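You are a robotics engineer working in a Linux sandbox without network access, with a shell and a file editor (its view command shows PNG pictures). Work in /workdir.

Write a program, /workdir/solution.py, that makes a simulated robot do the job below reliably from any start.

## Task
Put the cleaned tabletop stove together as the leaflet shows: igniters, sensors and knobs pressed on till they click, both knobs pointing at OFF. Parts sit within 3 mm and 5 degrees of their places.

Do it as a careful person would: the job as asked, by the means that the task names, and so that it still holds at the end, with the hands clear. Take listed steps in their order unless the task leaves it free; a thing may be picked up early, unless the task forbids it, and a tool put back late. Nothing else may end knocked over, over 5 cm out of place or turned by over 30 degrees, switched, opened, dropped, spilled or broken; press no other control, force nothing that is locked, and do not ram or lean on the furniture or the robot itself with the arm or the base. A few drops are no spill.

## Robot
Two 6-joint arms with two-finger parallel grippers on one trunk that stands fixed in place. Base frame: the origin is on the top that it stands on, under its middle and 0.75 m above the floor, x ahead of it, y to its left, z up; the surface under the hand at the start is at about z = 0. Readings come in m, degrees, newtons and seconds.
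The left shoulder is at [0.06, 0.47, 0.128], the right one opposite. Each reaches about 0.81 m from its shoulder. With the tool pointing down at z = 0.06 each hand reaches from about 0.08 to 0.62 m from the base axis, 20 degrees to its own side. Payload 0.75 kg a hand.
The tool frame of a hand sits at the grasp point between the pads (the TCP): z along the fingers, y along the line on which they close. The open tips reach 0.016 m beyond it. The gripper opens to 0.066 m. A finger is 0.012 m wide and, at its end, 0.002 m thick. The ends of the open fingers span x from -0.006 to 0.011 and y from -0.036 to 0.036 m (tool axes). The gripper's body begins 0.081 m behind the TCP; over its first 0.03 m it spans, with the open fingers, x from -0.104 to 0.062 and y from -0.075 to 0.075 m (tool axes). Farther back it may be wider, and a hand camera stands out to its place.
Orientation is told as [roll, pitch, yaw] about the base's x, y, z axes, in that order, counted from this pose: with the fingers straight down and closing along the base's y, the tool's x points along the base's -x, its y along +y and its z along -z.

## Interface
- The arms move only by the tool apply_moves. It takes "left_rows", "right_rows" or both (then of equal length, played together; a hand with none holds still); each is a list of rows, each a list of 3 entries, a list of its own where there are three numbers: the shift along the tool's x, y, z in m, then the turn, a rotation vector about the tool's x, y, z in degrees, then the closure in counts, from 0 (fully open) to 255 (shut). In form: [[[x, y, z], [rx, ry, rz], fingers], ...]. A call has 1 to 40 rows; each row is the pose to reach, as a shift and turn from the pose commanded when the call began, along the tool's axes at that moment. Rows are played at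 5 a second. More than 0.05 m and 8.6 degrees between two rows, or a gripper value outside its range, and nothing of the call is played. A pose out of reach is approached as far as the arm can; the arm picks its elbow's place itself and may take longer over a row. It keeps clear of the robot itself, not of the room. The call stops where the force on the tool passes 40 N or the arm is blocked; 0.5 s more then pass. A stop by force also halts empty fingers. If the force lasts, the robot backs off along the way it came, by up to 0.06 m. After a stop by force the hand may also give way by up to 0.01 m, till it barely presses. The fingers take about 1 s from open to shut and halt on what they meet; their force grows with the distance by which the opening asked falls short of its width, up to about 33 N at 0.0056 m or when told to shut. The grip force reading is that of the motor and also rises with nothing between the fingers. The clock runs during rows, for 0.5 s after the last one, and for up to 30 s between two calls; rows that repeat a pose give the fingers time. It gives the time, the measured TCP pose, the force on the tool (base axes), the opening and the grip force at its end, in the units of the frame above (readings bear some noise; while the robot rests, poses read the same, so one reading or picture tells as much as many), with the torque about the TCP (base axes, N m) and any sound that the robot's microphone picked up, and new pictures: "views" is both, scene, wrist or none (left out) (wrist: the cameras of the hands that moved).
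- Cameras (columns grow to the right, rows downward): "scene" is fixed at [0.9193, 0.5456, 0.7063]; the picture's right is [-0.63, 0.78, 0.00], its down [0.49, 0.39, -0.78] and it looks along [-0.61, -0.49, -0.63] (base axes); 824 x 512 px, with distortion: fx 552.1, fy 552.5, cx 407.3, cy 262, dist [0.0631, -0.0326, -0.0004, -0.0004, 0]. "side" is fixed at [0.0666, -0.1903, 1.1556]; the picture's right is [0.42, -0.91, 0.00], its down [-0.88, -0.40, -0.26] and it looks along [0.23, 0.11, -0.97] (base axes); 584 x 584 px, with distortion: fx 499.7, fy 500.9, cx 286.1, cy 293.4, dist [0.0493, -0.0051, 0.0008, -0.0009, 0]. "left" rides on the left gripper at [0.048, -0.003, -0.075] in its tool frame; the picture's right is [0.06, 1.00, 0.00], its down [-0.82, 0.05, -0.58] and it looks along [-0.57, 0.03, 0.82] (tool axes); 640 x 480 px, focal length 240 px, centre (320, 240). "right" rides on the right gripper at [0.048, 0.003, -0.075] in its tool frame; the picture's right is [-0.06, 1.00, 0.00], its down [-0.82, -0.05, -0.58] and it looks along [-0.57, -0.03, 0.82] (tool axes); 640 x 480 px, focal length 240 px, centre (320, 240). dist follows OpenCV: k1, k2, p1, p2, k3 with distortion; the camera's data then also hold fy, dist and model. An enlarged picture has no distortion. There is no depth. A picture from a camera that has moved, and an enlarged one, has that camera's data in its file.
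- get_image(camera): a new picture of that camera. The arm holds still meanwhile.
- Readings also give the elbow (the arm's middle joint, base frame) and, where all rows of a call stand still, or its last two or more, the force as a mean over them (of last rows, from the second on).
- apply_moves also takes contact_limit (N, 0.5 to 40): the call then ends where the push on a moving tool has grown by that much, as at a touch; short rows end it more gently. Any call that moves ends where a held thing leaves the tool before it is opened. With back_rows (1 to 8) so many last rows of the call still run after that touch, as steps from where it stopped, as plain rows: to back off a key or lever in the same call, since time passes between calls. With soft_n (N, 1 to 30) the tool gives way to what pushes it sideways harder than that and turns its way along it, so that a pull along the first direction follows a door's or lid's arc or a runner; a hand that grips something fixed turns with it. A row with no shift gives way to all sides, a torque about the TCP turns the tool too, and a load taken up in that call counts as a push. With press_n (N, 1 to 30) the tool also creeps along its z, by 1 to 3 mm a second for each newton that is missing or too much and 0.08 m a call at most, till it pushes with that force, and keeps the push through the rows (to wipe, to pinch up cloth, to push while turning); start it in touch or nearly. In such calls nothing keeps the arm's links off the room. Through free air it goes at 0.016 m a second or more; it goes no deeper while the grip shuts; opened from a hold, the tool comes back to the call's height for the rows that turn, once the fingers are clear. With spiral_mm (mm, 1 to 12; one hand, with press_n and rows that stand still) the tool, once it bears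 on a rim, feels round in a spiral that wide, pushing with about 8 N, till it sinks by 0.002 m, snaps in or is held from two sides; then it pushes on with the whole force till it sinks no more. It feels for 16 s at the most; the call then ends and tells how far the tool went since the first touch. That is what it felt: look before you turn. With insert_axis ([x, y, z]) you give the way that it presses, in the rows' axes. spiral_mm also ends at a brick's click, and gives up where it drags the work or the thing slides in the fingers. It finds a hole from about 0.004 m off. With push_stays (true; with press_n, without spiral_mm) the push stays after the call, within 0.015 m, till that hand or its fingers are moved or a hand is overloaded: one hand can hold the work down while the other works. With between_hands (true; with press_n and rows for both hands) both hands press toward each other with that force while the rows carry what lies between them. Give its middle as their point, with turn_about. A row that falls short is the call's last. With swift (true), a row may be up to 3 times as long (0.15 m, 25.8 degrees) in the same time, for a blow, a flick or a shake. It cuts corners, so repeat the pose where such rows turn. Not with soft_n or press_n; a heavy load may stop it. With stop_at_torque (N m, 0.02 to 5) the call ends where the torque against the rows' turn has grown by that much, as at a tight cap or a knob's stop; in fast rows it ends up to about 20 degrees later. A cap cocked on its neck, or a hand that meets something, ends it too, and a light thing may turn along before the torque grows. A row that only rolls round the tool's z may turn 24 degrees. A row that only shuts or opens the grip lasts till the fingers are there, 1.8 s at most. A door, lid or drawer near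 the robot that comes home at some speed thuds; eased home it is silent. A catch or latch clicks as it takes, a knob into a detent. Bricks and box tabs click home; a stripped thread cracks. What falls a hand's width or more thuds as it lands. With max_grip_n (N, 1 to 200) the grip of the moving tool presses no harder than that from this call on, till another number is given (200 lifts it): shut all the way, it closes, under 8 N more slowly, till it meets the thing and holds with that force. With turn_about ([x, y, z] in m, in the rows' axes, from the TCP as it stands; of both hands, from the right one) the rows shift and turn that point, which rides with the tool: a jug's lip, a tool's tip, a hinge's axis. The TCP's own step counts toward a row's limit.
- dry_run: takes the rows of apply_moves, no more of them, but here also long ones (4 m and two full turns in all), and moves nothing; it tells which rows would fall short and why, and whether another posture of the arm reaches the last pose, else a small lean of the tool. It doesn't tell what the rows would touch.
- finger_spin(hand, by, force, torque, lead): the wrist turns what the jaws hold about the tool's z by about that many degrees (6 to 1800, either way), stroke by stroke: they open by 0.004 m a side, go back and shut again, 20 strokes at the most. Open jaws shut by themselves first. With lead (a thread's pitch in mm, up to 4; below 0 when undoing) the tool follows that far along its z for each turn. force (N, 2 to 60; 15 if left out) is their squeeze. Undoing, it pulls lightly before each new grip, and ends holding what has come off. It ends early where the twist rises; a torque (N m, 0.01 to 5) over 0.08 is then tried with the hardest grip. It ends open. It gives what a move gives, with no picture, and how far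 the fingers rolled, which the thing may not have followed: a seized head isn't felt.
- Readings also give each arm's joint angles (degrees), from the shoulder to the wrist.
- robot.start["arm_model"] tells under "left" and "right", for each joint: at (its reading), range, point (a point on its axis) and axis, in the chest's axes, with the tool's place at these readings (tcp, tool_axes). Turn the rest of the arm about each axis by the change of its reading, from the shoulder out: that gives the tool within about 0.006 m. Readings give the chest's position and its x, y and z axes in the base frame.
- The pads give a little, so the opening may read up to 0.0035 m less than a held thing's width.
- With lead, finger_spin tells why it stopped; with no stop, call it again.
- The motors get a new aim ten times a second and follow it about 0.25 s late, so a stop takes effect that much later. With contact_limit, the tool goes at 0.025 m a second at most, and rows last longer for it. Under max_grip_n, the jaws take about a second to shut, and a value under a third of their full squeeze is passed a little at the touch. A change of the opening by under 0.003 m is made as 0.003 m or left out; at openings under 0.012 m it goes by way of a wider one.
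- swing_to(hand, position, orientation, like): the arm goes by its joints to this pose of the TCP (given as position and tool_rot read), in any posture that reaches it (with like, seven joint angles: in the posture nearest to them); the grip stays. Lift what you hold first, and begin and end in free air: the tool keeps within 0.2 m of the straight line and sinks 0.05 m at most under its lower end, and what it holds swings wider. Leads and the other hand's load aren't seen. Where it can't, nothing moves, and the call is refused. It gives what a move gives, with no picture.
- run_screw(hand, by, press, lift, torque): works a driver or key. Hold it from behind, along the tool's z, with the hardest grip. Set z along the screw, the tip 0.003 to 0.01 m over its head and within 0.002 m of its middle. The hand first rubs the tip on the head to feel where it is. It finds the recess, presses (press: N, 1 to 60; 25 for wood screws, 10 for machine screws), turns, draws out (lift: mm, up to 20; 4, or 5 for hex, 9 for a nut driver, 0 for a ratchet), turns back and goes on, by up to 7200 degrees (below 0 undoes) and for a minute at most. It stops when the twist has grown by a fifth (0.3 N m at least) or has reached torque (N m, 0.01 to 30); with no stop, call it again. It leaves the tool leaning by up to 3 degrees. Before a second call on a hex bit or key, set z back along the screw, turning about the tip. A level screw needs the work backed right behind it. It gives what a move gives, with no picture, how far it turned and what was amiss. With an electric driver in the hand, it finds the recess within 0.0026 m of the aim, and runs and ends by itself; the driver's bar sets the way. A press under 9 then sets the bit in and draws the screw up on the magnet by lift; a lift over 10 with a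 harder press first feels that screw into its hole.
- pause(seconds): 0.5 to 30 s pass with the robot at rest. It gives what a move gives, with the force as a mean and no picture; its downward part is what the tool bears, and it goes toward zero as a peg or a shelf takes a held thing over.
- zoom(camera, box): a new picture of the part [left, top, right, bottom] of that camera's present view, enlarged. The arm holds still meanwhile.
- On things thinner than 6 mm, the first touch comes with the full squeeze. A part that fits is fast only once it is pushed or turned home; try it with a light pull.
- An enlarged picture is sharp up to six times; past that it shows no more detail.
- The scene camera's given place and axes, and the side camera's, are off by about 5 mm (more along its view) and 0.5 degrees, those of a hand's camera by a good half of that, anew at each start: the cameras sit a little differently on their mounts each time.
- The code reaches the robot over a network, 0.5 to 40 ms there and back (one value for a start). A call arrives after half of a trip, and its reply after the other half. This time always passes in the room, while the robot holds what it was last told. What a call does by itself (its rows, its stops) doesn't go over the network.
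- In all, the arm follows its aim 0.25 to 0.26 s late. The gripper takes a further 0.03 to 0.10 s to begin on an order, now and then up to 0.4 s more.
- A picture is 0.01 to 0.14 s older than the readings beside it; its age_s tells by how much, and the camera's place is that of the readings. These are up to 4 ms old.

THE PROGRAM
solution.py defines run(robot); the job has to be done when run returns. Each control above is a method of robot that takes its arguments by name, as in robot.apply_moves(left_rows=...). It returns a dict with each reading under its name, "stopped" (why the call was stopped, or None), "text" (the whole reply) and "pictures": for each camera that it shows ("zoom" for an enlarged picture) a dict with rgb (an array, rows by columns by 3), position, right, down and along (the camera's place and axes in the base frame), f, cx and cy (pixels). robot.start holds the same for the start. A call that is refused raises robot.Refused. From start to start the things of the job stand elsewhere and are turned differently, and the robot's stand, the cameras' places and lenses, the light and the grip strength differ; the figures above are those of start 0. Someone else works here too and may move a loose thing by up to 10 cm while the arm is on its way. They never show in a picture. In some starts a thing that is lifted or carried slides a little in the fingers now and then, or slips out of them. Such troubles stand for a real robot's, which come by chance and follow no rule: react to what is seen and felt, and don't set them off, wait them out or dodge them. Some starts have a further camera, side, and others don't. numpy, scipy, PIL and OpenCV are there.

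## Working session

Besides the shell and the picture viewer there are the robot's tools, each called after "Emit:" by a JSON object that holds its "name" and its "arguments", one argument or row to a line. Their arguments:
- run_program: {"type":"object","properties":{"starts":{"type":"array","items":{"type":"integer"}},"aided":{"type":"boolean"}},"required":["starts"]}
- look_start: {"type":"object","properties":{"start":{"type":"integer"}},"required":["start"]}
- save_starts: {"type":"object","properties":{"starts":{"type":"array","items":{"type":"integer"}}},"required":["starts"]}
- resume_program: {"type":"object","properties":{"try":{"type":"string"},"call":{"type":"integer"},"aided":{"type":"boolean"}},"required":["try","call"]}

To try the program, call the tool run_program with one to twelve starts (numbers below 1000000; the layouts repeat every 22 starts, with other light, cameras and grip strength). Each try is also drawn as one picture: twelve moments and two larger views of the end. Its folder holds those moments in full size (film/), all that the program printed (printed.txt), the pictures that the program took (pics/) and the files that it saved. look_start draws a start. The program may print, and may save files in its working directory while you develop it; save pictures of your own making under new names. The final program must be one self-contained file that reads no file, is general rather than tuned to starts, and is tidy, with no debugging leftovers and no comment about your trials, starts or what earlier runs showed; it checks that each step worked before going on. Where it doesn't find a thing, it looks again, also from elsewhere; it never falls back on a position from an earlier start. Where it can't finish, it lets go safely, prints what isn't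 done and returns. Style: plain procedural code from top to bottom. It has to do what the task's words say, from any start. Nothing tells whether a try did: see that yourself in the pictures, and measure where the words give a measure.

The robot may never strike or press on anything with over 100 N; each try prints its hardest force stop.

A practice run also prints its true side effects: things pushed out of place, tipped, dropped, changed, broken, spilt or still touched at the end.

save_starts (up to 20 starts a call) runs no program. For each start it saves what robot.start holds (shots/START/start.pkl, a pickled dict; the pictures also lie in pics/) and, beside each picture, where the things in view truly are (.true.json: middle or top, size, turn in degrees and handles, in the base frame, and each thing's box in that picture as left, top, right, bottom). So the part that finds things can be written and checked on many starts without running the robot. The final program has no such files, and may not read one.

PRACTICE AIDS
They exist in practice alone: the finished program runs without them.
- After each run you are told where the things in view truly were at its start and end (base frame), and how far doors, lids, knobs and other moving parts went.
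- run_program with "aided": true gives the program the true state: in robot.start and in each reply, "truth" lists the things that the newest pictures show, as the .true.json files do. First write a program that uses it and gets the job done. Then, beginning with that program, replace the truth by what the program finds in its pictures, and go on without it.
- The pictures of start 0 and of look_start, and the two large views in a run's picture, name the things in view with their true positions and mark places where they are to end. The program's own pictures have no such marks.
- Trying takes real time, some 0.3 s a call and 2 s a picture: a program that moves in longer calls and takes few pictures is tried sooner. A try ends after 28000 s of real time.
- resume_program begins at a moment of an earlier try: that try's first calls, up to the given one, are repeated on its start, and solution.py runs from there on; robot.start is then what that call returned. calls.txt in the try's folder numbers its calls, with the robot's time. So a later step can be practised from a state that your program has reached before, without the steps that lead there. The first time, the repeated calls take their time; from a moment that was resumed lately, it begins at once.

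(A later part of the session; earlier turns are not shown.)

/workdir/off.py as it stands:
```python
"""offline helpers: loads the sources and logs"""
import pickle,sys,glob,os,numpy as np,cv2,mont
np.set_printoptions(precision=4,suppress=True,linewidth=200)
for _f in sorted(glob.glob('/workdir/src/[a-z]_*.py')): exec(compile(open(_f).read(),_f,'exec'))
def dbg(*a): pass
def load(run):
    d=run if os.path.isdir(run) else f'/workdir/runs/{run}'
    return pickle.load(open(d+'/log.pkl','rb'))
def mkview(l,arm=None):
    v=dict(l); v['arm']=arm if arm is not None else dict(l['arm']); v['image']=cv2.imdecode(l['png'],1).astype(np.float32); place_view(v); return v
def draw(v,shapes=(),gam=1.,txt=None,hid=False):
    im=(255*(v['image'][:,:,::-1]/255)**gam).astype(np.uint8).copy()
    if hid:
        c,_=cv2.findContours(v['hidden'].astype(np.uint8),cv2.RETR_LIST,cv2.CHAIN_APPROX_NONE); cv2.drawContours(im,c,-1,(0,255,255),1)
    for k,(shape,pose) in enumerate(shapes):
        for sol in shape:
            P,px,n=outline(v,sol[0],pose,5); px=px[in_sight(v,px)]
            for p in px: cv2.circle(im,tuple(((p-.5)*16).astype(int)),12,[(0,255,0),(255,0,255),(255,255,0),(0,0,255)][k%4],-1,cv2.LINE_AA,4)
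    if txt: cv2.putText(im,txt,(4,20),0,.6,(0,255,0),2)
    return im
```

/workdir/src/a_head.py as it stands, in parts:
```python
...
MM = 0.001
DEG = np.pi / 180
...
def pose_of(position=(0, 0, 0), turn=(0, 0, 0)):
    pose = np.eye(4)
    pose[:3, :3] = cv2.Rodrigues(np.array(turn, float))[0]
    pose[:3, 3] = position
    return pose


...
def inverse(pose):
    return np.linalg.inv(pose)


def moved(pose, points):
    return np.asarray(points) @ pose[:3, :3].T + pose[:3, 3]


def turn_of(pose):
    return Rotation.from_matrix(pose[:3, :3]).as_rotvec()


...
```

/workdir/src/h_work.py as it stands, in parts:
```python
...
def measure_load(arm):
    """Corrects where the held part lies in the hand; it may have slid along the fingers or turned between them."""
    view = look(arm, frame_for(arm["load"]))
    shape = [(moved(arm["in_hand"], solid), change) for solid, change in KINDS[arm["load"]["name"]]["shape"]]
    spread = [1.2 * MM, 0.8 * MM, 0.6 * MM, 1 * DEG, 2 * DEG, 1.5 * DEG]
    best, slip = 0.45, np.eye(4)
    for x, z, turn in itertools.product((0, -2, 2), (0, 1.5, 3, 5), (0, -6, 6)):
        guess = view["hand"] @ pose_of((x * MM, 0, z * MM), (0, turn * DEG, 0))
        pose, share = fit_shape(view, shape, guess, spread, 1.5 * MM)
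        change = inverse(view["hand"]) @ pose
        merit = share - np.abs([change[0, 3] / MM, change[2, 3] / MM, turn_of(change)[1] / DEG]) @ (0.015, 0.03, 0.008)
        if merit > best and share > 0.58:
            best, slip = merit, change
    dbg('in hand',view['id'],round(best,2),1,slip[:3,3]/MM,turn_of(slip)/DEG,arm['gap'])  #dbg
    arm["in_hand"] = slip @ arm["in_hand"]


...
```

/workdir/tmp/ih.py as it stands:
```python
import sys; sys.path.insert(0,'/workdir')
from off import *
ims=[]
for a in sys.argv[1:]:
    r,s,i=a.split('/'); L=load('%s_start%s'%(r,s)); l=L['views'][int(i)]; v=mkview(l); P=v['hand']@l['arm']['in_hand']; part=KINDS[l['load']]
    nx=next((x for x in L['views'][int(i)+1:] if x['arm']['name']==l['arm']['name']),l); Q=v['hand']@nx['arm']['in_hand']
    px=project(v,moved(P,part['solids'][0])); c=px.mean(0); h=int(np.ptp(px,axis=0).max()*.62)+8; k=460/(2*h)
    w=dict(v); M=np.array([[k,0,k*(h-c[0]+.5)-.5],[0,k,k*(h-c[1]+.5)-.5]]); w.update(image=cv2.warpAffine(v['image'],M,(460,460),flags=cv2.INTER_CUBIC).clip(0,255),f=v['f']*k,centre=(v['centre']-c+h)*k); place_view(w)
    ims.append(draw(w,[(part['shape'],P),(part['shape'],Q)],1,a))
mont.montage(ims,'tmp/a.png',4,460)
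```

```bash
cd /workdir && grep -v -E 'sink|press ' runs/022_start53/dbg.txt | awk '/== pan/{p=1} p' | cut -c1-220| head -24; echo; grep -v -E 'sink|press |lowered|gap|in hand' runs/022_start50/dbg.txt | grep -v found | cut -c1-150 | head -130
```

```text
381 == pan support right 6.0 pitch -23 [ 0.298  0.134 -0.   ]
384 lost pan support 73 0.401840490797546 [ 0.298  0.134 -0.   ]
384 found pan support 73 0.92 [0.304 0.136 0.002]
392 lowered 6 [0.8 1.5 0.6] [ 26.2 -14.3 -10.6]
393 gap 0.0 0.0054 25.8
393 TROUBLE pan support the grip missed it
396 == pan support right 6.0 pitch -23 [0.303 0.135 0.002]
398 lost pan support 75 0.05345911949685535 [0.303 0.135 0.002]
398 TROUBLE pan support something has been moved
399    reply: stopped in row 40 (right hand): the arm was blocked; the commanded pose is now the measured one None []
399 TROUBLE pan support stopped in row 40 (right hand): the arm was blocked; the commanded pose is now the measured one
400    reply: None None ['right hand out of reach, approached as far as the arm can: row 3 (row 3: joint 3, 5 at its end (1 is at the shoulder); short by 0.032 m and 1.0 degrees)']
400 TROUBLE pan support the arm fell short
401    reply: None None ['right hand out of reach, approached as far as the arm can: row 3 (row 3: joint 3, 5 at its end (1 is at the shoulder); short by 0.028 m and 1.0 degrees)']
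401 TROUBLE pan support the arm fell short
402    reply: None None ['right hand out of reach, approached as far as the arm can: row 3 (row 3: joint 3, 5 at its end (1 is at the shoulder); short by 0.03 m and 1.0 degrees)']
402 TROUBLE pan support the arm fell short
404    reply: None None ['right hand out of reach, approached as far as the arm can: row 3 (row 3: joint 3, 5 at its end (1 is at the shoulder); short by 0.029 m and 1.0 degrees)']

32 stove [ 0.428 -0.157  0.057] -0.32915738472262007 [-0.9  0.4 -0.5  1.7 -0.8 -1.7] [-0.4 -0.1 -0.   0.9  0.4  1.1]
46 lost flame sensor 19 0.47297297297297297 [ 0.19  -0.159 -0.   ]
54 == flame sensor right 0.0 pitch 0 [ 0.197 -0.114  0.   ]
76 rests [1.  1.4 1.2] 9.7 -0.3
79    reply: None snap []
79 pressed 18.3 snap
83 check 27 0.75 [-0.9  0.1  0.3] [0.221 0.209 0.   ]
83 == flame sensor right 0.0 pitch 0 [ 0.189 -0.161  0.001]
103 rests [ 0.5 -0.1  3.2] 8.2 1.9
106    reply: None snap []
106 pressed 17.5 snap
110 check 31 0.75 [-0.225  0.231  0.295] [ 0.451  0.211 -0.   ]
110 == igniter right 0.9 pitch -8 [ 0.25  -0.122  0.001]
130 rests [-0.7  0.4  4.3] 9.9 1.3
132    reply: None snap []
132 pressed 13.9 snap
136 check 35 0.88 [-0.452  0.125  0.314] [-0.281 -0.284  0.   ]
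136 == igniter right 0.0 pitch 0 [ 0.235 -0.177  0.001]
155 rests [0.5 0.4 8.9] 12.9 1.4
164 rests [0.1 0.3 9.5] 10.3 1.1
172 rests [-0.6 -0.  10.4] 9.0 0.9
183 rests [-0.3  0.2  2.9] 11.0 1.1
185    reply: None snap []
185 pressed 16.1 snap
189 check 42 0.85 [-0.115  0.003  0.364] [ 0.053 -0.348 -0.   ]
189 == drip ring left 1.9 pitch -23 [0.468 0.149 0.   ]
212 rests [ 0.8 -1.2 -0.2] 8.1 0.3
216 check 46 0.86 [ 0.1 -0.7 -0.5] [-0.243  0.494 -0.   ]
216 == drip ring right 0.0 pitch 0 [ 0.434 -0.43   0.   ]
239 rests [ 0.188 -0.445  0.03 ] 13.3 0.9
243 check 50 0.85 [ 0.105 -0.354 -0.108] [-0.106  0.209  0.   ]
243 == large burner base left 6.4 pitch -36 [0.164 0.275 0.001]
269 rests [ 0.6 -0.9  0.8] 7.4 0.6
273 check 54 0.86 [-0.101  0.697  0.43 ] [-0.121 -0.26  -0.   ]
273 == small burner base right 0.3 pitch 8 [ 0.175 -0.598  0.001]
300 rests [1.1 0.1 0.6] 13.9 -0.5
304 check 58 0.83 [-0.021  0.499 -0.393] [-0.053 -0.131 -0.   ]
304 == large flame ring left 6.0 pitch -36 [0.341 0.266 0.001]
327 rests [ 0.469 -0.607 -0.161] 8.5 0.4
331 check 62 0.85 [-0.2  1.4 -0. ] [-0.347  0.126 -0.   ]
331 == small flame ring right 0.0 pitch 0 [ 0.371 -0.605  0.   ]
353 rests [0.562 0.308 0.362] 8.6 1.2
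357 check 66 0.89 [0.61  0.452 0.044] [-0.079  0.236 -0.   ]
357 == large burner cap left 7.2 pitch -36 [0.33  0.345 0.   ]
378 rests [ 0.8 -1.1  0.1] 5.3 -0.3
382 check 70 0.99 [-0.5  1.   0. ] [ 0.035  0.213 -0.   ]
382 == small burner cap right 0.0 pitch 0 [ 0.454 -0.551  0.   ]
403 rests [0.402 0.262 0.391] 11.6 0.5
407 check 74 0.93 [ 0.099  0.412 -0.632] [-0.107  0.306 -0.   ]
407 == pan support right 6.2 pitch -23 [ 0.282  0.137 -0.001]
436 rests [-3.8  3.7 -1.4] 8.4 -1.9
440 check 78 0.69 [-0.211 -0.364 -0.367] [ 0.3 -1.4  0.1]
440 == pan support right 0.0 pitch 0 [ 0.272 -0.456 -0.001]
464 rests [ 1.2  0.3 -0.9] 10.3 -0.9
468 check 82 0.85 [0.216 0.142 0.077] [ 0.212 -0.115  0.264]
468 == bezel right 0.2 pitch -8 [0.184 0.014 0.   ]
490 rests [ 0.4  0.8 -0.9] 10.4 0.6
494 check 86 0.98 [-0.49   0.379 -0.475] [0.006 0.108 0.   ]
494 == bezel right 0.0 pitch 0 [ 0.185 -0.335  0.   ]
515 rests [ 0.7  0.7 -0.5] 17.2 0.7
519 check 90 0.99 [ 0.326  0.504 -0.502] [ 0.082  0.247 -0.   ]
519 == knob right 0.0 pitch 0 [ 0.221 -0.057 -0.001]
541 rests [-0.4 -0.   1.1] 9.9 0.3
543    reply: None snap []
543 pressed 18.3 snap
547 check 94 0.9 [-0.071 -0.318 -0.69 ] [-0.  -0.  -5.3]
549 check 95 0.93 [-0.401 -0.347 -0.556] [-0.  -0.2 -5.1]
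549 TROUBLE knob it does not sit right
549 == knob right 0.0 pitch 0 [ 0.31  -0.065  0.065]
558    reply: None pop []
566 rests [-0.7 -1.2 11.3] 10.0 0.0
575 rests [ 0.3  0.7 11.2] 5.1 1.1
584 rests [ 0.5  1.8 11.3] 11.6 -1.3
595 rests [-0.2 -0.4 11.3] 9.2 0.1
604 rests [-0.3  0.2 11.3] 6.4 -1.2
615 rests [ 0.1 -0.1 11.2] 9.0 0.5
625 rests [ 0.6  1.3 10.8] 5.0 -0.2
636 rests [ 1.1  1.6 10.9] 14.3 0.3
646 rests [-0.7  0.3 10.9] 7.8 -0.2
658 rests [-0.7 -0.9 10.3] 4.0 1.1
667 rests [-0.2 -0.4 10.7] 9.1 1.0
681 rests [-0.8  0.3 10. ] 8.8 0.6
690 rests [ 0.2  0.3 10.7] 9.2 1.4
700 rests [ 0.2  0.4 10.7] 10.6 0.5
700 TROUBLE knob it would not go in
710 rests [-0.1  0.7 11.3] 12.2 0.2
713 == knob right 0.0 pitch 0 [ 0.311 -0.065  0.065]
715 lost knob 113 0.16346153846153846 [ 0.311 -0.065  0.065]
715 TROUBLE knob something has been moved
```

```bash
cd /workdir && python3 - <<'E'
from off import *
L=load('022_start53')
for m in L['moves']:
    if 381<=m['call']<=400: r=m['reply']; print(m['call'],m['name'],(m['joints']/DEG).round(1),np.round(r['right_joint angles'],1),r['right_contact_force'],r.get('stopped'))
E
python3 tmp/ih.py 022/46/102 022/51/91 022/51/96 022/50/93
```

```text
382 right [33.1 17.2 78.9 -4.7 85.5  4.4] [33.1 17.2  0.  79.  -4.7 85.5  4.4] [1.2, 1.0, -2.1] None
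383 right [ 65.4  36.8  57.6   6.2  65.9 154.4] [ 65.3  36.7   0.   57.8   6.3  65.7 154.3] [-1.4, -3.5, -0.8] None
385 right [ 60.8  64.7  15.5  16.3 111.1  68.3] [ 60.8  64.8   0.   15.3  16.3 111.3  68.3] [-3.1, -1.4, 1.6] None
387 right [58.6 64.9 14.5 16.6 79.8 66.7] [58.6 68.   0.   8.2 16.4 82.9 67.6] [0.6, 1.6, 2.5] None
388 right [59.5 66.9 11.2 16.4 81.8 68.5] [59.5 67.7  0.   9.5 16.4 82.7 68.7] [1.0, 0.4, 4.7] None
389 right [59.6 67.5 11.2 16.2 80.6 69. ] [59.6 68.1  0.   9.8 16.2 81.3 69.1] [0.1, 0.7, 2.8] None
390 right [59.7 65.4 13.7 16.2 81.  68.8] [59.7 67.2  0.  10.1 16.1 82.7 69.3] [2.2, 3.2, 8.9] None
391 right [59.7 67.1 11.2 16.1 79.8 68.4] [59.7 68.2  0.   9.  16.1 80.8 68.7] [-0.1, 0.9, 4.9] None
392 right [59.7 68.  11.2 16.  80.2 67.7] [59.7 68.9  0.   9.5 16.  81.  67.9] [0.4, 1.0, 5.1] None
393 right [59.7 68.1 11.2 16.  80.3 67.6] [59.7 68.9  0.   9.7 16.  81.  67.8] [-0.5, -0.5, 5.8] None
394 right [59.8 65.  14.7 15.9 78.8 67.4] [59.7 67.9  0.   8.7 15.9 81.7 68.2] [0.1, -0.5, 1.4] None
395 right [59.7 64.8 15.  16.1 78.7 67.4] [59.7 67.6  0.   9.4 15.9 81.4 68.1] [1.7, 2.2, 2.4] None
396 right [59.7 60.9 14.1 15.6 83.4 69.2] [59.7 62.5  0.  10.7 15.6 85.2 69.6] [-0.4, 0.9, -1.6] None
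397 right [ 65.1  61.2  14.8   5.6  97.9 155.8] [ 65.1  64.8   0.    7.4   5.6 101.6 156.2] [8.0, 16.4, 4.0] None
399 right [ -1.6  36.4  21.   -9.8 117.3  -1.6] [ -1.6  45.8   0.    2.  -10.8 126.8  -3.7] [-3.5, 0.3, -3.7] stopped in row 40 (right hand): the arm was blocked; the commanded pose is now the measured one
400 right [ -1.6  36.6  19.1  -9.8 117.7  -2. ] [ -1.6  44.4   0.    3.3 -10.7 125.6  -3.7] [-4.0, 0.3, -5.2] None
```

View /workdir/tmp/a.png

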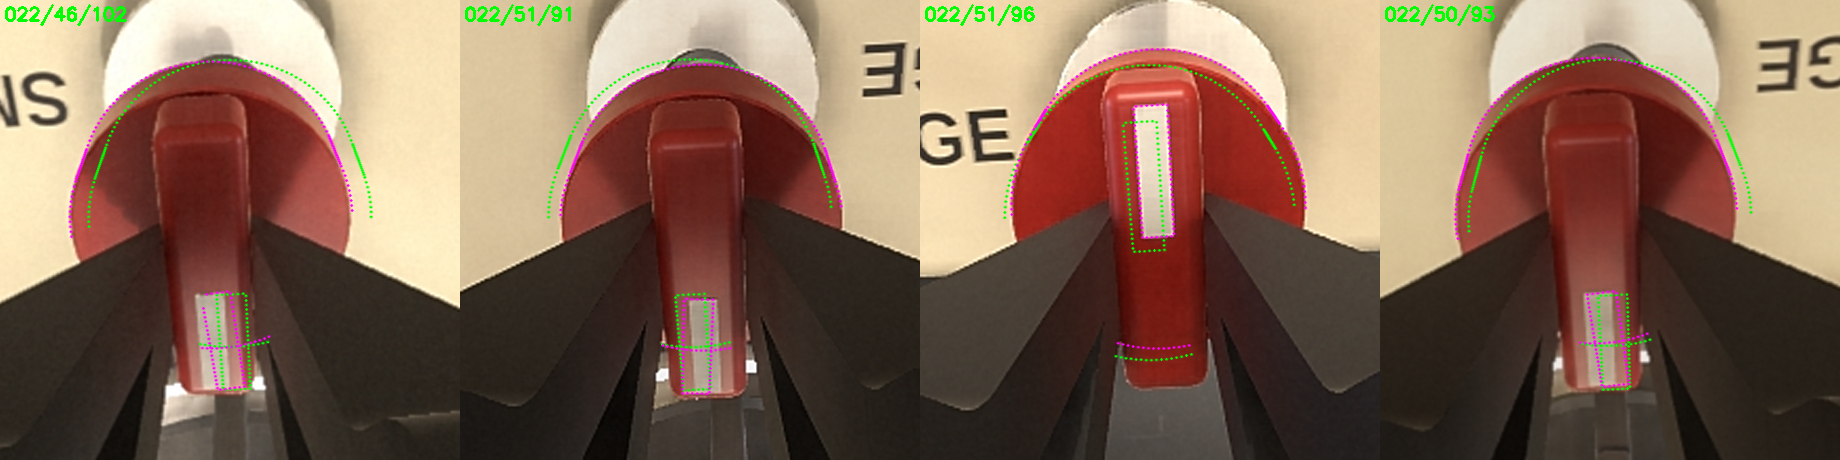

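```bash
cd /workdir && python3 - <<'E'
p='src/h_work.py'; s=open(p).read()
s=s.replace('''    spread = [1.2 * MM, 0.8 * MM, 0.6 * MM, 1 * DEG, 2 * DEG, 1.5 * DEG]
    best, slip = 0.45, np.eye(4)
    for x, z, turn in itertools.product((0, -2, 2), (0, 1.5, 3, 5), (0, -6, 6)):
        guess = view["hand"] @ pose_of((x * MM, 0, z * MM), (0, turn * DEG, 0))
''','''    spread = [1.2 * MM, 0.8 * MM, 0.6 * MM, 0.7 * DEG, 2 * DEG, 0.3 * DEG]
    best, slip = 0.45, np.eye(4)
    for x, y, z, turn in itertools.product((0, -2, 2), (0, -1.5, 1.5), (0, 1.5, 3, 5), (0, -6, 6)):
        guess = view["hand"] @ pose_of(np.array([x, y, z]) * MM, (0, turn * DEG, 0))
''')
open(p,'w').write(s)
E
cat > tmp/ml.py <<'E'
import sys; sys.path.insert(0,'/workdir'); sys.path.insert(0,'/workdir/tmp')
import off
from off import *
import collections,re,time
def nums(s): return [float(x) for x in re.findall(r'-?\d+\.?\d*(?:e-?\d+)?',s)]
res=collections.defaultdict(list); OUT=[None]
off.dbg=lambda *a: OUT.__setitem__(0,a)
for d in sorted(glob.glob('runs/%s*'%sys.argv[1])):
    L=load(d); V=L['views']; N=[t for c,t in L['notes']]
    for i,l in enumerate(V):
        if not(l['caller']=='measure_load' and V[i-1]['caller']=='take'): continue
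        if len(sys.argv)>2 and not any(k in l['tag'] for k in sys.argv[2].split(',')): continue
        v=mkview(l); v['id']=i; arm=dict(l['arm'],load=dict(name=l['load'])); off.look=lambda a,b=None: v
        measure_load(arm); sl=arm['in_hand']@inverse(l['arm']['in_hand']); s=OUT[0][2]
        k=next(k for k,t in enumerate(N) if t.startswith('in hand %d '%i)); old=nums(N[k])
        r=next((nums(t) for t in N[k:k+30] if t.startswith('rests')),None)
        if r is None: continue
        o=l['arm']['in_hand'][:3,3]; osl=pose_of(np.array(old[3:6])*MM,np.array(old[6:9])*DEG); up=l['arm']['in_hand'][:3,2]
        dd=(moved(sl,o)-moved(osl,o))/MM; d0=(o-moved(osl,o))/MM
        res[l['load']].append((d.split('start')[1],i,s,sl[:3,3]/MM,turn_of(sl)/DEG,r[2],r[2]+dd@up,r[2]+d0@up,np.linalg.norm(dd-(dd@up)*up),l['arm']['name'][0]))
for n,r in res.items():
    A=np.array([x[5:8] for x in r]); ok=A[:,0]<6.5; X=np.array([np.r_[x[3],x[4]] for x in r])
    print('%-18s merit %.2f min %.2f'%(n,np.mean([x[2] for x in r]),min(x[2] for x in r)),'rest old/new/none',A[ok].mean(0).round(1),A[ok].std(0).round(2),'slip',X.mean(0).round(1),X.std(0).round(1))
    for x in r:
        if x[5]>4.5 or abs(x[3][2])>1.8 or abs(x[4][1])>3.5 or x[8]>1.5 or x[2]<.55: print('      ',x[0],x[1],x[9],round(x[2],2),x[3].round(1),x[4].round(1),'rest',np.round(x[5:8],1),'moved %.1f'%x[8])
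E
time python3 tmp/ml.py 022
```

```text
flame sensor       merit 0.78 min 0.64 rest old/new/none [2.3 2.4 3. ] [0.78 0.54 0.66] slip [-0.2  0.1  0.7 -0.1 -0.5 -0. ] [1.3 1.2 0.4 0.5 1.5 0. ]
       45 25 r 0.82 [-0.6  1.4  0.6] [ 0.6  0.5 -0.1] rest [9.2 9.2 9.5] moved 0.1
       46 26 r 0.77 [-2.6 -2.6  0.8] [ 0.3 -0.4 -0. ] rest [2.5 2.5 2.5] moved 3.8
       51 26 r 0.9 [1.  1.2 0.7] [0.1 0.2 0. ] rest [8.1 8.  8.8] moved 0.0
       53 26 r 0.77 [0.9 1.  0.1] [ 0.  -0.3 -0. ] rest [8.7 8.6 8.7] moved 0.0
       61 26 l 0.76 [-1.7  0.1  1.2] [-0.7 -7.2 -0.1] rest [ 8.7  8.7 10.1] moved 0.1
igniter            merit 0.72 min 0.53 rest old/new/none [3.2 3.  4.1] [0.63 0.69 0.8 ] slip [-0.2  0.   1.2  0.  -0.3 -0. ] [0.8 1.1 0.6 0.6 0.5 0. ]
       45 38 r 0.67 [-0.2  1.5  1.2] [ 0.1 -0.6  0. ] rest [4.4 3.3 4.4] moved 1.5
       46 34 l 0.73 [-0.5  0.8  2. ] [ 0.8 -0.3 -0.1] rest [2.6 3.2 5.1] moved 0.2
       46 38 r 0.88 [-1.7 -2.7  0.1] [1.  0.3 0. ] rest [ 9.2 11.1 11.4] moved 0.6
       47 34 r 0.58 [-0.8  0.2  2.9] [ 0.4 -0.8 -0. ] rest [10.6 10.6 13.4] moved 0.1
       49 40 r 0.74 [-0.2  1.1  1.6] [ 0.1  0.  -0. ] rest [ 9.7  9.7 11.3] moved 0.1
       50 34 r 0.83 [-0.1 -2.2  1.1] [ 0.2 -0.4 -0. ] rest [4.3 3.2 4.3] moved 2.2
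       50 38 r 0.77 [-1.8 -1.8  0.8] [ 0.3 -0.6 -0. ] rest [ 8.9 10.1 10.9] moved 0.6
       51 35 l 0.63 [-1.  -0.3  1.9] [-1.   0.9  0.1] rest [2.  0.8 2.4] moved 0.7
       57 34 r 0.69 [-0.  -0.   1.4] [ 0.1 -0.7 -0. ] rest [12.1 11.6 13. ] moved 0.2
       57 39 r 0.53 [-0.1  0.3  2. ] [-0.1 -0.1 -0. ] rest [3.5 3.5 5.5] moved 0.0
drip ring          merit 0.74 min 0.45 rest old/new/none [-0.4 -0.   0.1] [1.08 0.9  0.58] slip [ 0.2 -0.2  0.   0.1 -0.2 -0. ] [2.4 0.9 0.3 0.5 0.6 0.1]
       45 46 r 0.45 [ 0. -0. -0.] [-0. -0.  0.] rest [-0.2 -0.2 -0.2] moved 0.0
       60 50 r 0.45 [ 0.  0. -0.] [ 0.  0. -0.] rest [0.8 0.8 0.8] moved 0.0
       61 47 r 0.7 [-3.9  0.8  0.7] [-0.2 -0.4  0.2] rest [0.6 0.2 0.6] moved 4.2
large burner base  merit 0.85 min 0.77 rest old/new/none [0.4 0.5 0.7] [0.52 0.6  0.98] slip [-0.5  0.1  0.5  0.2  0.6 -0. ] [0.6 0.5 0.5 0.5 1.3 0. ]
       46 54 l 0.8 [-0.2  1.3  1.7] [ 1.2  4.2 -0.1] rest [1.1 1.7 3.2] moved 0.7
       57 51 l 0.82 [ 0.1  0.3 -0.3] [ 1.  -0.4 -0.1] rest [14.4 14.6 14.4] moved 0.3
small burner base  merit 0.82 min 0.76 rest old/new/none [0.6 0.5 1.3] [0.63 0.63 0.99] slip [-0.2 -0.   0.8 -0.3 -0.7  0. ] [0.7 1.2 0.9 0.6 2.  0. ]
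       45 54 r 0.87 [0.2 1.4 0.5] [-0.4 -0.  -0. ] rest [15.9 15.9 16.4] moved 0.0
       46 58 r 0.78 [ 0.4 -2.4  2.8] [ 0.4 -1.1  0. ] rest [1.  0.8 3.5] moved 0.3
       47 55 r 0.76 [-0.2  0.2  2.8] [-0.6  1.7  0. ] rest [-0.1 -0.3  2.5] moved 0.4
       55 52 r 0.78 [-0.8 -1.1 -0.1] [ 0.8 -4.4  0. ] rest [1.3 1.3 1.2] moved 0.1
       60 58 r 0.79 [0.7 0.4 0.4] [ 0.3 -5.1  0. ] rest [1.4 1.2 1.4] moved 0.5
large flame ring   merit 0.90 min 0.84 rest old/new/none [-0.  -0.  -0.1] [0.39 0.35 0.43] slip [-0.6 -0.   0.3  0.1  0.6 -0. ] [0.6 0.3 0.6 0.3 0.3 0. ]
small flame ring   merit 0.83 min 0.77 rest old/new/none [0.8 0.8 0.8] [1.41 1.52 1.45] slip [-0.1  0.   0.1 -0.1 -0.1  0. ] [0.5 1.2 0.6 0.2 0.8 0. ]
large burner cap   merit 0.94 min 0.88 rest old/new/none [0.2 0.2 0.6] [0.44 0.45 1.01] slip [-0.4 -0.1  0.6 -0.1 -0.1  0. ] [0.5 0.4 0.8 0.4 0.6 0. ]
       57 74 l 0.88 [ 0.3 -0.4  3.3] [-1.3  1.5  0.1] rest [0.5 0.6 3.7] moved 0.1
small burner cap   merit 0.92 min 0.88 rest old/new/none [-0.1 -0.2  0.4] [0.6  0.63 0.48] slip [-0.4  0.   0.6  0.2 -0.7  0. ] [0.4 1.2 0.3 0.3 0.4 0. ]
pan support        merit 0.76 min 0.68 rest old/new/none [-1.2 -1.2  0.1] [1.94 1.94 1.31] slip [-0.2 -0.2  0.2 -0.1 -1.6  0. ] [0.7 1.  0.3 0.3 2.4 0.3]
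       49 81 r 0.69 [-1.5  1.   1. ] [-0.3 -8.   0. ] rest [-3.9 -3.8  3. ] moved 0.0
       55 72 l 0.72 [-0.5  0.   0.3] [-0.3 -4.8 -0.2] rest [-4.9 -4.9 -0.6] moved 0.1
       55 76 r 0.77 [-0.8 -0.8  0. ] [ 0.  -4.5 -0.2] rest [-0.9 -0.9  2.7] moved 0.1
       57 82 r 0.74 [0.3 0.4 0.4] [-0.  -4.9 -0.2] rest [-6.  -6.  -1.9] moved 0.1
       61 80 l 0.75 [-0.1 -0.3  0.6] [-0.2 -6.  -0.1] rest [-4.8 -4.8  0.4] moved 0.0
bezel              merit 0.89 min 0.65 rest old/new/none [-0.   0.   0.7] [1.62 1.65 1.85] slip [-0.3 -0.2  0.8  0.   0.1  0. ] [1.4 1.1 0.7 0.5 0.7 0. ]
       45 83 l 0.89 [ 0.  -0.3  0.1] [-0.3 -0.3  0. ] rest [5.1 5.1 5.2] moved 0.0
       47 83 r 0.65 [2.2 0.3 3.5] [0.1 1.6 0. ] rest [1.  1.  4.5] moved 0.0
       61 88 l 0.89 [0.4 0.2 1.2] [-0.3 -0.5  0. ] rest [4.6 4.9 6.1] moved 0.3
knob               merit 0.89 min 0.79 rest old/new/none [1.3 1.3 1.6] [0.55 0.53 0.66] slip [-0.  -0.4  0.3 -0.1  0.2 -0. ] [0.7 1.4 0.5 0.2 0.3 0.1]
       50 98 r 0.89 [ 0.4 -1.9 -0.2] [-0.8  0.5 -0. ] rest [11.3 10.8 10.6] moved 0.1
       51 96 r 0.91 [ 1.8  1.2 -0.1] [-0.1  0.5  0.1] rest [12.  12.  11.6] moved 0.1
real	3m30.874s
user	3m29.025s
sys	0m0.513s
```

```bash
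cd /workdir && ls && wc -l src/*.py && cat src/a_head.py src/b_arm.py
```

```text
__pycache__
ba.py
ba1.py
ba2.py
blob.py
c0.py
cal.py
cal2.py
exp.py
fing.py
lagfit.py
lib0.py
lib1.py
lib2.py
lm.py
mk.sh
mont.py
off.py
pics
runs
shots
show.py
solution.py
src
start0
tmp
tri.py
   91 src/a_head.py
  192 src/b_arm.py
  171 src/c_vision.py
   76 src/d_stove.py
   39 src/dev.py
   62 src/e_calibrate.py
   19 src/exp1.py
   37 src/exp2.py
   26 src/exp3.py
   18 src/exp4.py
   18 src/exp5.py
   45 src/exp6.py
  108 src/f_parts.py
  160 src/g_room.py
  231 src/h_work.py
 1293 total
"""Puts the tabletop stove together, in the order of its leaflet.

Each arm first calibrates itself and its hand camera on the bare stove. The parts are then found on the
table and fitted one by one: looked at, gripped, measured in the hand, lowered or pressed home, and checked.
Lengths are in metres and angles in radians; a pose is a 4 x 4 matrix in the base frame.
"""
import itertools

import cv2
import numpy as np
from scipy.ndimage import gaussian_filter1d
from scipy.optimize import lsq_linear
from scipy.spatial.transform import Rotation

MM = 0.001
DEG = np.pi / 180
UP = np.array([0.0, 0.0, 1.0])


class Trouble(Exception):
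    """A step did not work out."""


# ---------------------------------------------------------------- poses

def pose_of(position=(0, 0, 0), turn=(0, 0, 0)):
    pose = np.eye(4)
    pose[:3, :3] = cv2.Rodrigues(np.array(turn, float))[0]
    pose[:3, 3] = position
    return pose


def spin(angle):
    return pose_of(turn=(0, 0, angle))


def raised(pose, height):
    return pose_of(height * UP) @ pose


def inverse(pose):
    return np.linalg.inv(pose)


def moved(pose, points):
    return np.asarray(points) @ pose[:3, :3].T + pose[:3, 3]


def turn_of(pose):
    return Rotation.from_matrix(pose[:3, :3]).as_rotvec()


def yaw_of(pose):
    return np.arctan2(pose[1, 0], pose[0, 0])


def tilt_of(pose):
    return np.arccos(np.clip(pose[2, 2], -1, 1))


def wrapped(angle, period=2 * np.pi):
    return (angle + period / 2) % period - period / 2


def heading(angle):
    return np.array([np.cos(angle), np.sin(angle), 0.0])


def unit(vectors):
    return vectors / (np.linalg.norm(vectors, axis=-1, keepdims=True) + 1e-12)


def hand_pose(position, yaw=0.0, pitch=0.0, roll=0.0):
    """A pose of the hand, with the angles counted from fingers straight down."""
    return pose_of(position) @ spin(yaw) @ pose_of(turn=(0, pitch, 0)) @ pose_of(turn=(roll, 0, 0)) @ FINGERS_DOWN


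def best_fit(residuals, spread, start=None, rounds=4):
    """The parameters that make the residuals small, given their prior spread around zero; outliers count little."""
    spread = np.asarray(spread, float)
    x = np.zeros(len(spread)) if start is None else start / spread
    for _ in range(rounds):
        error = residuals(x * spread)
        slope = np.array([(residuals((x + step) * spread) - error) / 1e-3 for step in 1e-3 * np.eye(len(x))]).T
        for _ in range(3):
            weighted = slope.T / (1 + error ** 2)
            step = -np.linalg.solve(weighted @ slope + np.eye(len(x)), weighted @ error + x)
            x, error = x + step, error + slope @ step
    return x * spread


# ---------------------------------------------------------------- the arms

FINGERS_DOWN = np.diag([-1.0, 1.0, -1.0, 1.0])
UPPER_ARM = np.array([0.0595, 0.0, 0.3])
FOREARM = 0.3
WRIST_TO_TCP = 0.1997
TCP_TO_TIPS = pose_of((4 * MM, 0, 16.5 * MM))  # A hand's pose is that of the point between its fingers' ends.
FULL_GAP = 0.0659
# The joints' working ranges in degrees; the waist counts inward, where the trunk is in its way.
JOINTS_LOW, JOINTS_HIGH = np.array([-90, -95, 36, -80, 22, -168]), np.array([75.3, 64, 165, 80, 120, 168])
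STIFFNESS = np.array([200.0, 240.0, 230.0, 80.0, 150.0, 40.0])  # N m per radian, shoulder to wrist


def new_arm(robot, name):
    side = 1 if name == "left" else -1
    picture = robot.start["pictures"][name]
    arm = dict(robot=robot, name=name, side=side, shoulder=np.array([0.06, 0.47 * side, 0.128]),
               offsets=np.zeros(6), closure=0, load=None, sounds="")
    take_readings(arm, robot.start)
    arm["told_mount"] = arm["mount"] = inverse(tcp_pose(arm, arm["joints"])) @ camera_pose(picture)
    arm["aim"] = arm["joints"]
    return arm


def tcp_pose(arm, q):
    upper = pose_of(arm["shoulder"]) @ spin(q[0]) @ pose_of(turn=(0, q[1], 0))
    wrist = upper @ pose_of(UPPER_ARM, (0, q[2], 0)) @ pose_of(FOREARM * UP, (0, 0, q[3]))
    return wrist @ pose_of(turn=(0, q[4], 0)) @ pose_of(WRIST_TO_TCP * UP, (0, 0, q[5]))


def tcp_joints(arm, tcp):
    wrist = tcp[:3, 3] - WRIST_TO_TCP * tcp[:3, 2] - arm["shoulder"]
    upper, kink = np.linalg.norm(UPPER_ARM), np.arctan2(UPPER_ARM[0], UPPER_ARM[2])
    bend = np.arccos(np.clip((wrist @ wrist - upper ** 2 - FOREARM ** 2) / (2 * upper * FOREARM), -1, 1))
    waist = np.arctan2(wrist[1], wrist[0])
    lean = np.arctan2(np.hypot(*wrist[:2]), wrist[2]) - np.arctan2(FOREARM * np.sin(bend), upper + FOREARM * np.cos(bend))
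    rest = (spin(waist) @ pose_of(turn=(0, lean + bend, 0))).T @ tcp
    return np.array([waist, lean - kink, bend + kink, np.arctan2(rest[1, 2], rest[0, 2]),
                     np.arccos(np.clip(rest[2, 2], -1, 1)), np.arctan2(rest[2, 1], -rest[2, 0])])


def hand_at(arm, q=None):
    """Where the hand truly is at these joint readings."""
    return tcp_pose(arm, (arm["joints"] if q is None else q) + arm["offsets"]) @ TCP_TO_TIPS


def joints_for(arm, hand):
    return tcp_joints(arm, hand @ inverse(TCP_TO_TIPS)) - arm["offsets"]


def wrist_of(hand):
    return moved(hand, -TCP_TO_TIPS[:3, 3] - WRIST_TO_TCP * UP)


def reachable(arm, hand):
    q = joints_for(arm, hand) / DEG * [-arm["side"], 1, 1, 1, 1, 1]
    return bool(np.all(q > JOINTS_LOW) and np.all(q < JOINTS_HIGH))


def take_readings(arm, reply):
    name = arm["name"]
    roll, pitch, yaw = np.array(reply[name + "_tool_rot"]) * DEG
    arm["joints"] = tcp_joints(arm, hand_pose(reply[name + "_position"], yaw, pitch, roll))
    arm["gap"] = reply[name + "_finger_gap"]
    arm["push"] = reply[name + "_contact_force"][2]
    arm["sounds"] += str(reply.get("heard") or "")
    arm["reply"] = reply  #dbg


def joint_lag(arm, q):
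    """How far the joints rest from their aim under their own weight, and by how much friction widens that."""
    out = np.hypot(*(wrist_of(hand_at(arm, q)) - arm["shoulder"])[:2])
    sag = np.array([0, 2.8 * out - 0.3, 0.55, 0, 0, 0])
    friction = np.array([0.14, max(1.9 * out - 0.25, 0.15), 0.45, 0.2, 0.22, 0.2])
    return sag * DEG, friction * DEG


def order(arm, control, **arguments):
    """Calls one of the robot's controls, and raises Trouble if it is refused, is stopped or falls short."""
    try:
        reply = getattr(arm["robot"], control)(**arguments)
    except arm["robot"].Refused as refusal:
        raise Trouble(str(refusal))
    take_readings(arm, reply)
    if reply["stopped"] or "out of reach" in reply["text"]:
        arm["aim"] = arm["joints"]
        raise Trouble(reply["stopped"] or "the arm fell short")


def play(arm, aims):
    """Sends the joints through these aims, one a row."""
    poses = [tcp_pose(arm, arm["aim"])]
    for before, aim in zip([arm["aim"]] + aims, aims):
        step = inverse(poses[-1]) @ tcp_pose(arm, aim)
        count = 1 + int(max(np.linalg.norm(step[:3, 3]) / 0.042, np.linalg.norm(turn_of(step)) / (7.5 * DEG)))
        poses += [tcp_pose(arm, before + (aim - before) * (k + 1) / count) for k in range(count)]
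    for first in range(0, len(poses) - 1, 40):
        steps = [inverse(poses[first]) @ pose for pose in poses[first + 1:first + 41]]
        rows = [[step[:3, 3].tolist(), (turn_of(step) / DEG).tolist(), arm["closure"]] for step in steps]
        order(arm, "apply_moves", **{arm["name"] + "_rows": rows}, views="none")
    arm["aim"] = aims[-1]


def follow(arm, hands, rest=1):
    """Moves the hand along these poses, aiming past them by the lag to expect."""
    aims, last = [], arm["joints"]
    for hand in hands:
        q = joints_for(arm, hand)
        q[0] = -arm["side"] * min(-arm["side"] * q[0], (JOINTS_HIGH[0] + 0.7) * DEG)
        sag, friction = joint_lag(arm, q)
        aims.append(q - sag + friction * np.tanh((q - last) / (0.1 * DEG)))
        last = q
    play(arm, aims + aims[-1:] * rest)


def step_down(arm, goal, point):
    """Brings a point of the hand slowly to its place at a lower pose.

    Shoulder, elbow and wrist only turn on the way they turn in a descent, so that their friction keeps its sign.
    """
    def miss(q):
        hand = hand_at(arm, q)
        return np.r_[(moved(goal, point) - moved(hand, point)) / (0.2, 0.2, 0.6) / MM, turn_of(goal @ inverse(hand)) / DEG]

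    q = arm["joints"]
    slope = np.array([miss(q) - miss(q + step) for step in 1e-5 * np.eye(6)]).T / 1e-5
    step = lsq_linear(slope, miss(q), ([-1, 0, 0, 0, -1, -1], [1, 1, 1, 1e-9, 0, 1]), "bvls").x
    start = np.where([0, 1, 1, 0, 1, 0], arm["aim"], q + joint_lag(arm, q)[1] * np.tanh(step / (0.04 * DEG)))
    count = 2 + int(max(moved(hand_at(arm), point)[2] - moved(goal, point)[2], 0) / (3 * MM))
    play(arm, [start + step * min((k + 1) / count, 1) for k in range(count + 1)])


def lower(arm, goal, point=(0, 0, 0)):
    """Lowers the hand to a pose in ever shorter steps."""
    for _ in range(9):
        height = moved(hand_at(arm), point)[2] - moved(goal, point)[2]
        if height < 1 * MM:
            break
        step_down(arm, raised(goal, max(0.5 * height - 1.5 * MM, 0)), point)
    dbg('lowered',_,(moved(hand_at(arm), point) - moved(goal, point))/MM,turn_of(hand_at(arm) @ inverse(goal))/DEG)  #dbg


def lead_for(arm, point, force):
    """By how much the joints' aim has to lead for a point of the hand to push straight down with this force."""
    heights = [moved(hand_at(arm, arm["joints"] + step), point)[2] for step in 1e-4 * np.eye(7, 6)]
    return -force * (np.array(heights[:6]) - heights[6]) / 1e-4 / STIFFNESS


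def relax(arm):
    """Takes the aim back to where the arm is, so that it pushes on nothing."""
    play(arm, [arm["joints"] - joint_lag(arm, arm["joints"])[0]] * 2)


def set_fingers(arm, gap):
    arm["closure"] = int(np.clip(255 * (1 - gap / FULL_GAP), 0, 255))
    play(arm, [arm["aim"]] * 2)


def swing(arm, hand):
    """Moves through free air to a pose given outright, after which the arm's aim is known exactly."""
    q = joints_for(arm, hand)
    aim = q - joint_lag(arm, q)[0]
    tcp = tcp_pose(arm, aim)
    angles = Rotation.from_matrix((tcp @ FINGERS_DOWN)[:3, :3]).as_euler("xyz", degrees=True)
    like = np.insert(aim / DEG * [-arm["side"], 1, 1, -arm["side"], 1, -arm["side"]], 2, 0)
    order(arm, "swing_to", hand=arm["name"], position=tcp[:3, 3].tolist(), orientation=angles.tolist(), like=like.tolist())
    arm["aim"] = aim


def polar(arm, hand):
    """The wrist's distance and bearing from the shoulder, the hand's height, and its angles from that bearing."""
    wrist = wrist_of(hand) - arm["shoulder"]
    bearing = np.arctan2(wrist[1], wrist[0])
    roll, pitch, yaw = Rotation.from_matrix((hand @ FINGERS_DOWN)[:3, :3]).as_euler("xyz")
    return np.array([np.hypot(*wrist[:2]), bearing, hand[2, 3], wrapped(yaw - bearing), pitch, roll])


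def from_polar(arm, place):
    out, bearing, height, yaw, pitch, roll = place
    hand = hand_pose((0, 0, 0), bearing + yaw, pitch, roll)
    hand[:3, 3] = arm["shoulder"] + out * heading(bearing) - wrist_of(hand)
    hand[2, 3] = height
    return hand


def arc(arm, start, end, pace=0.03):
    """Poses from start to end, round the shoulder, about a pace apart."""
    a, b = polar(arm, start), polar(arm, end)
    count = 1 + int(np.linalg.norm((b - a) * [1, 0.45, 1, 0.28, 0.28, 0.28]) / pace)
    return [from_polar(arm, a + (b - a) * (k + 1) / count) for k in range(count)]
```

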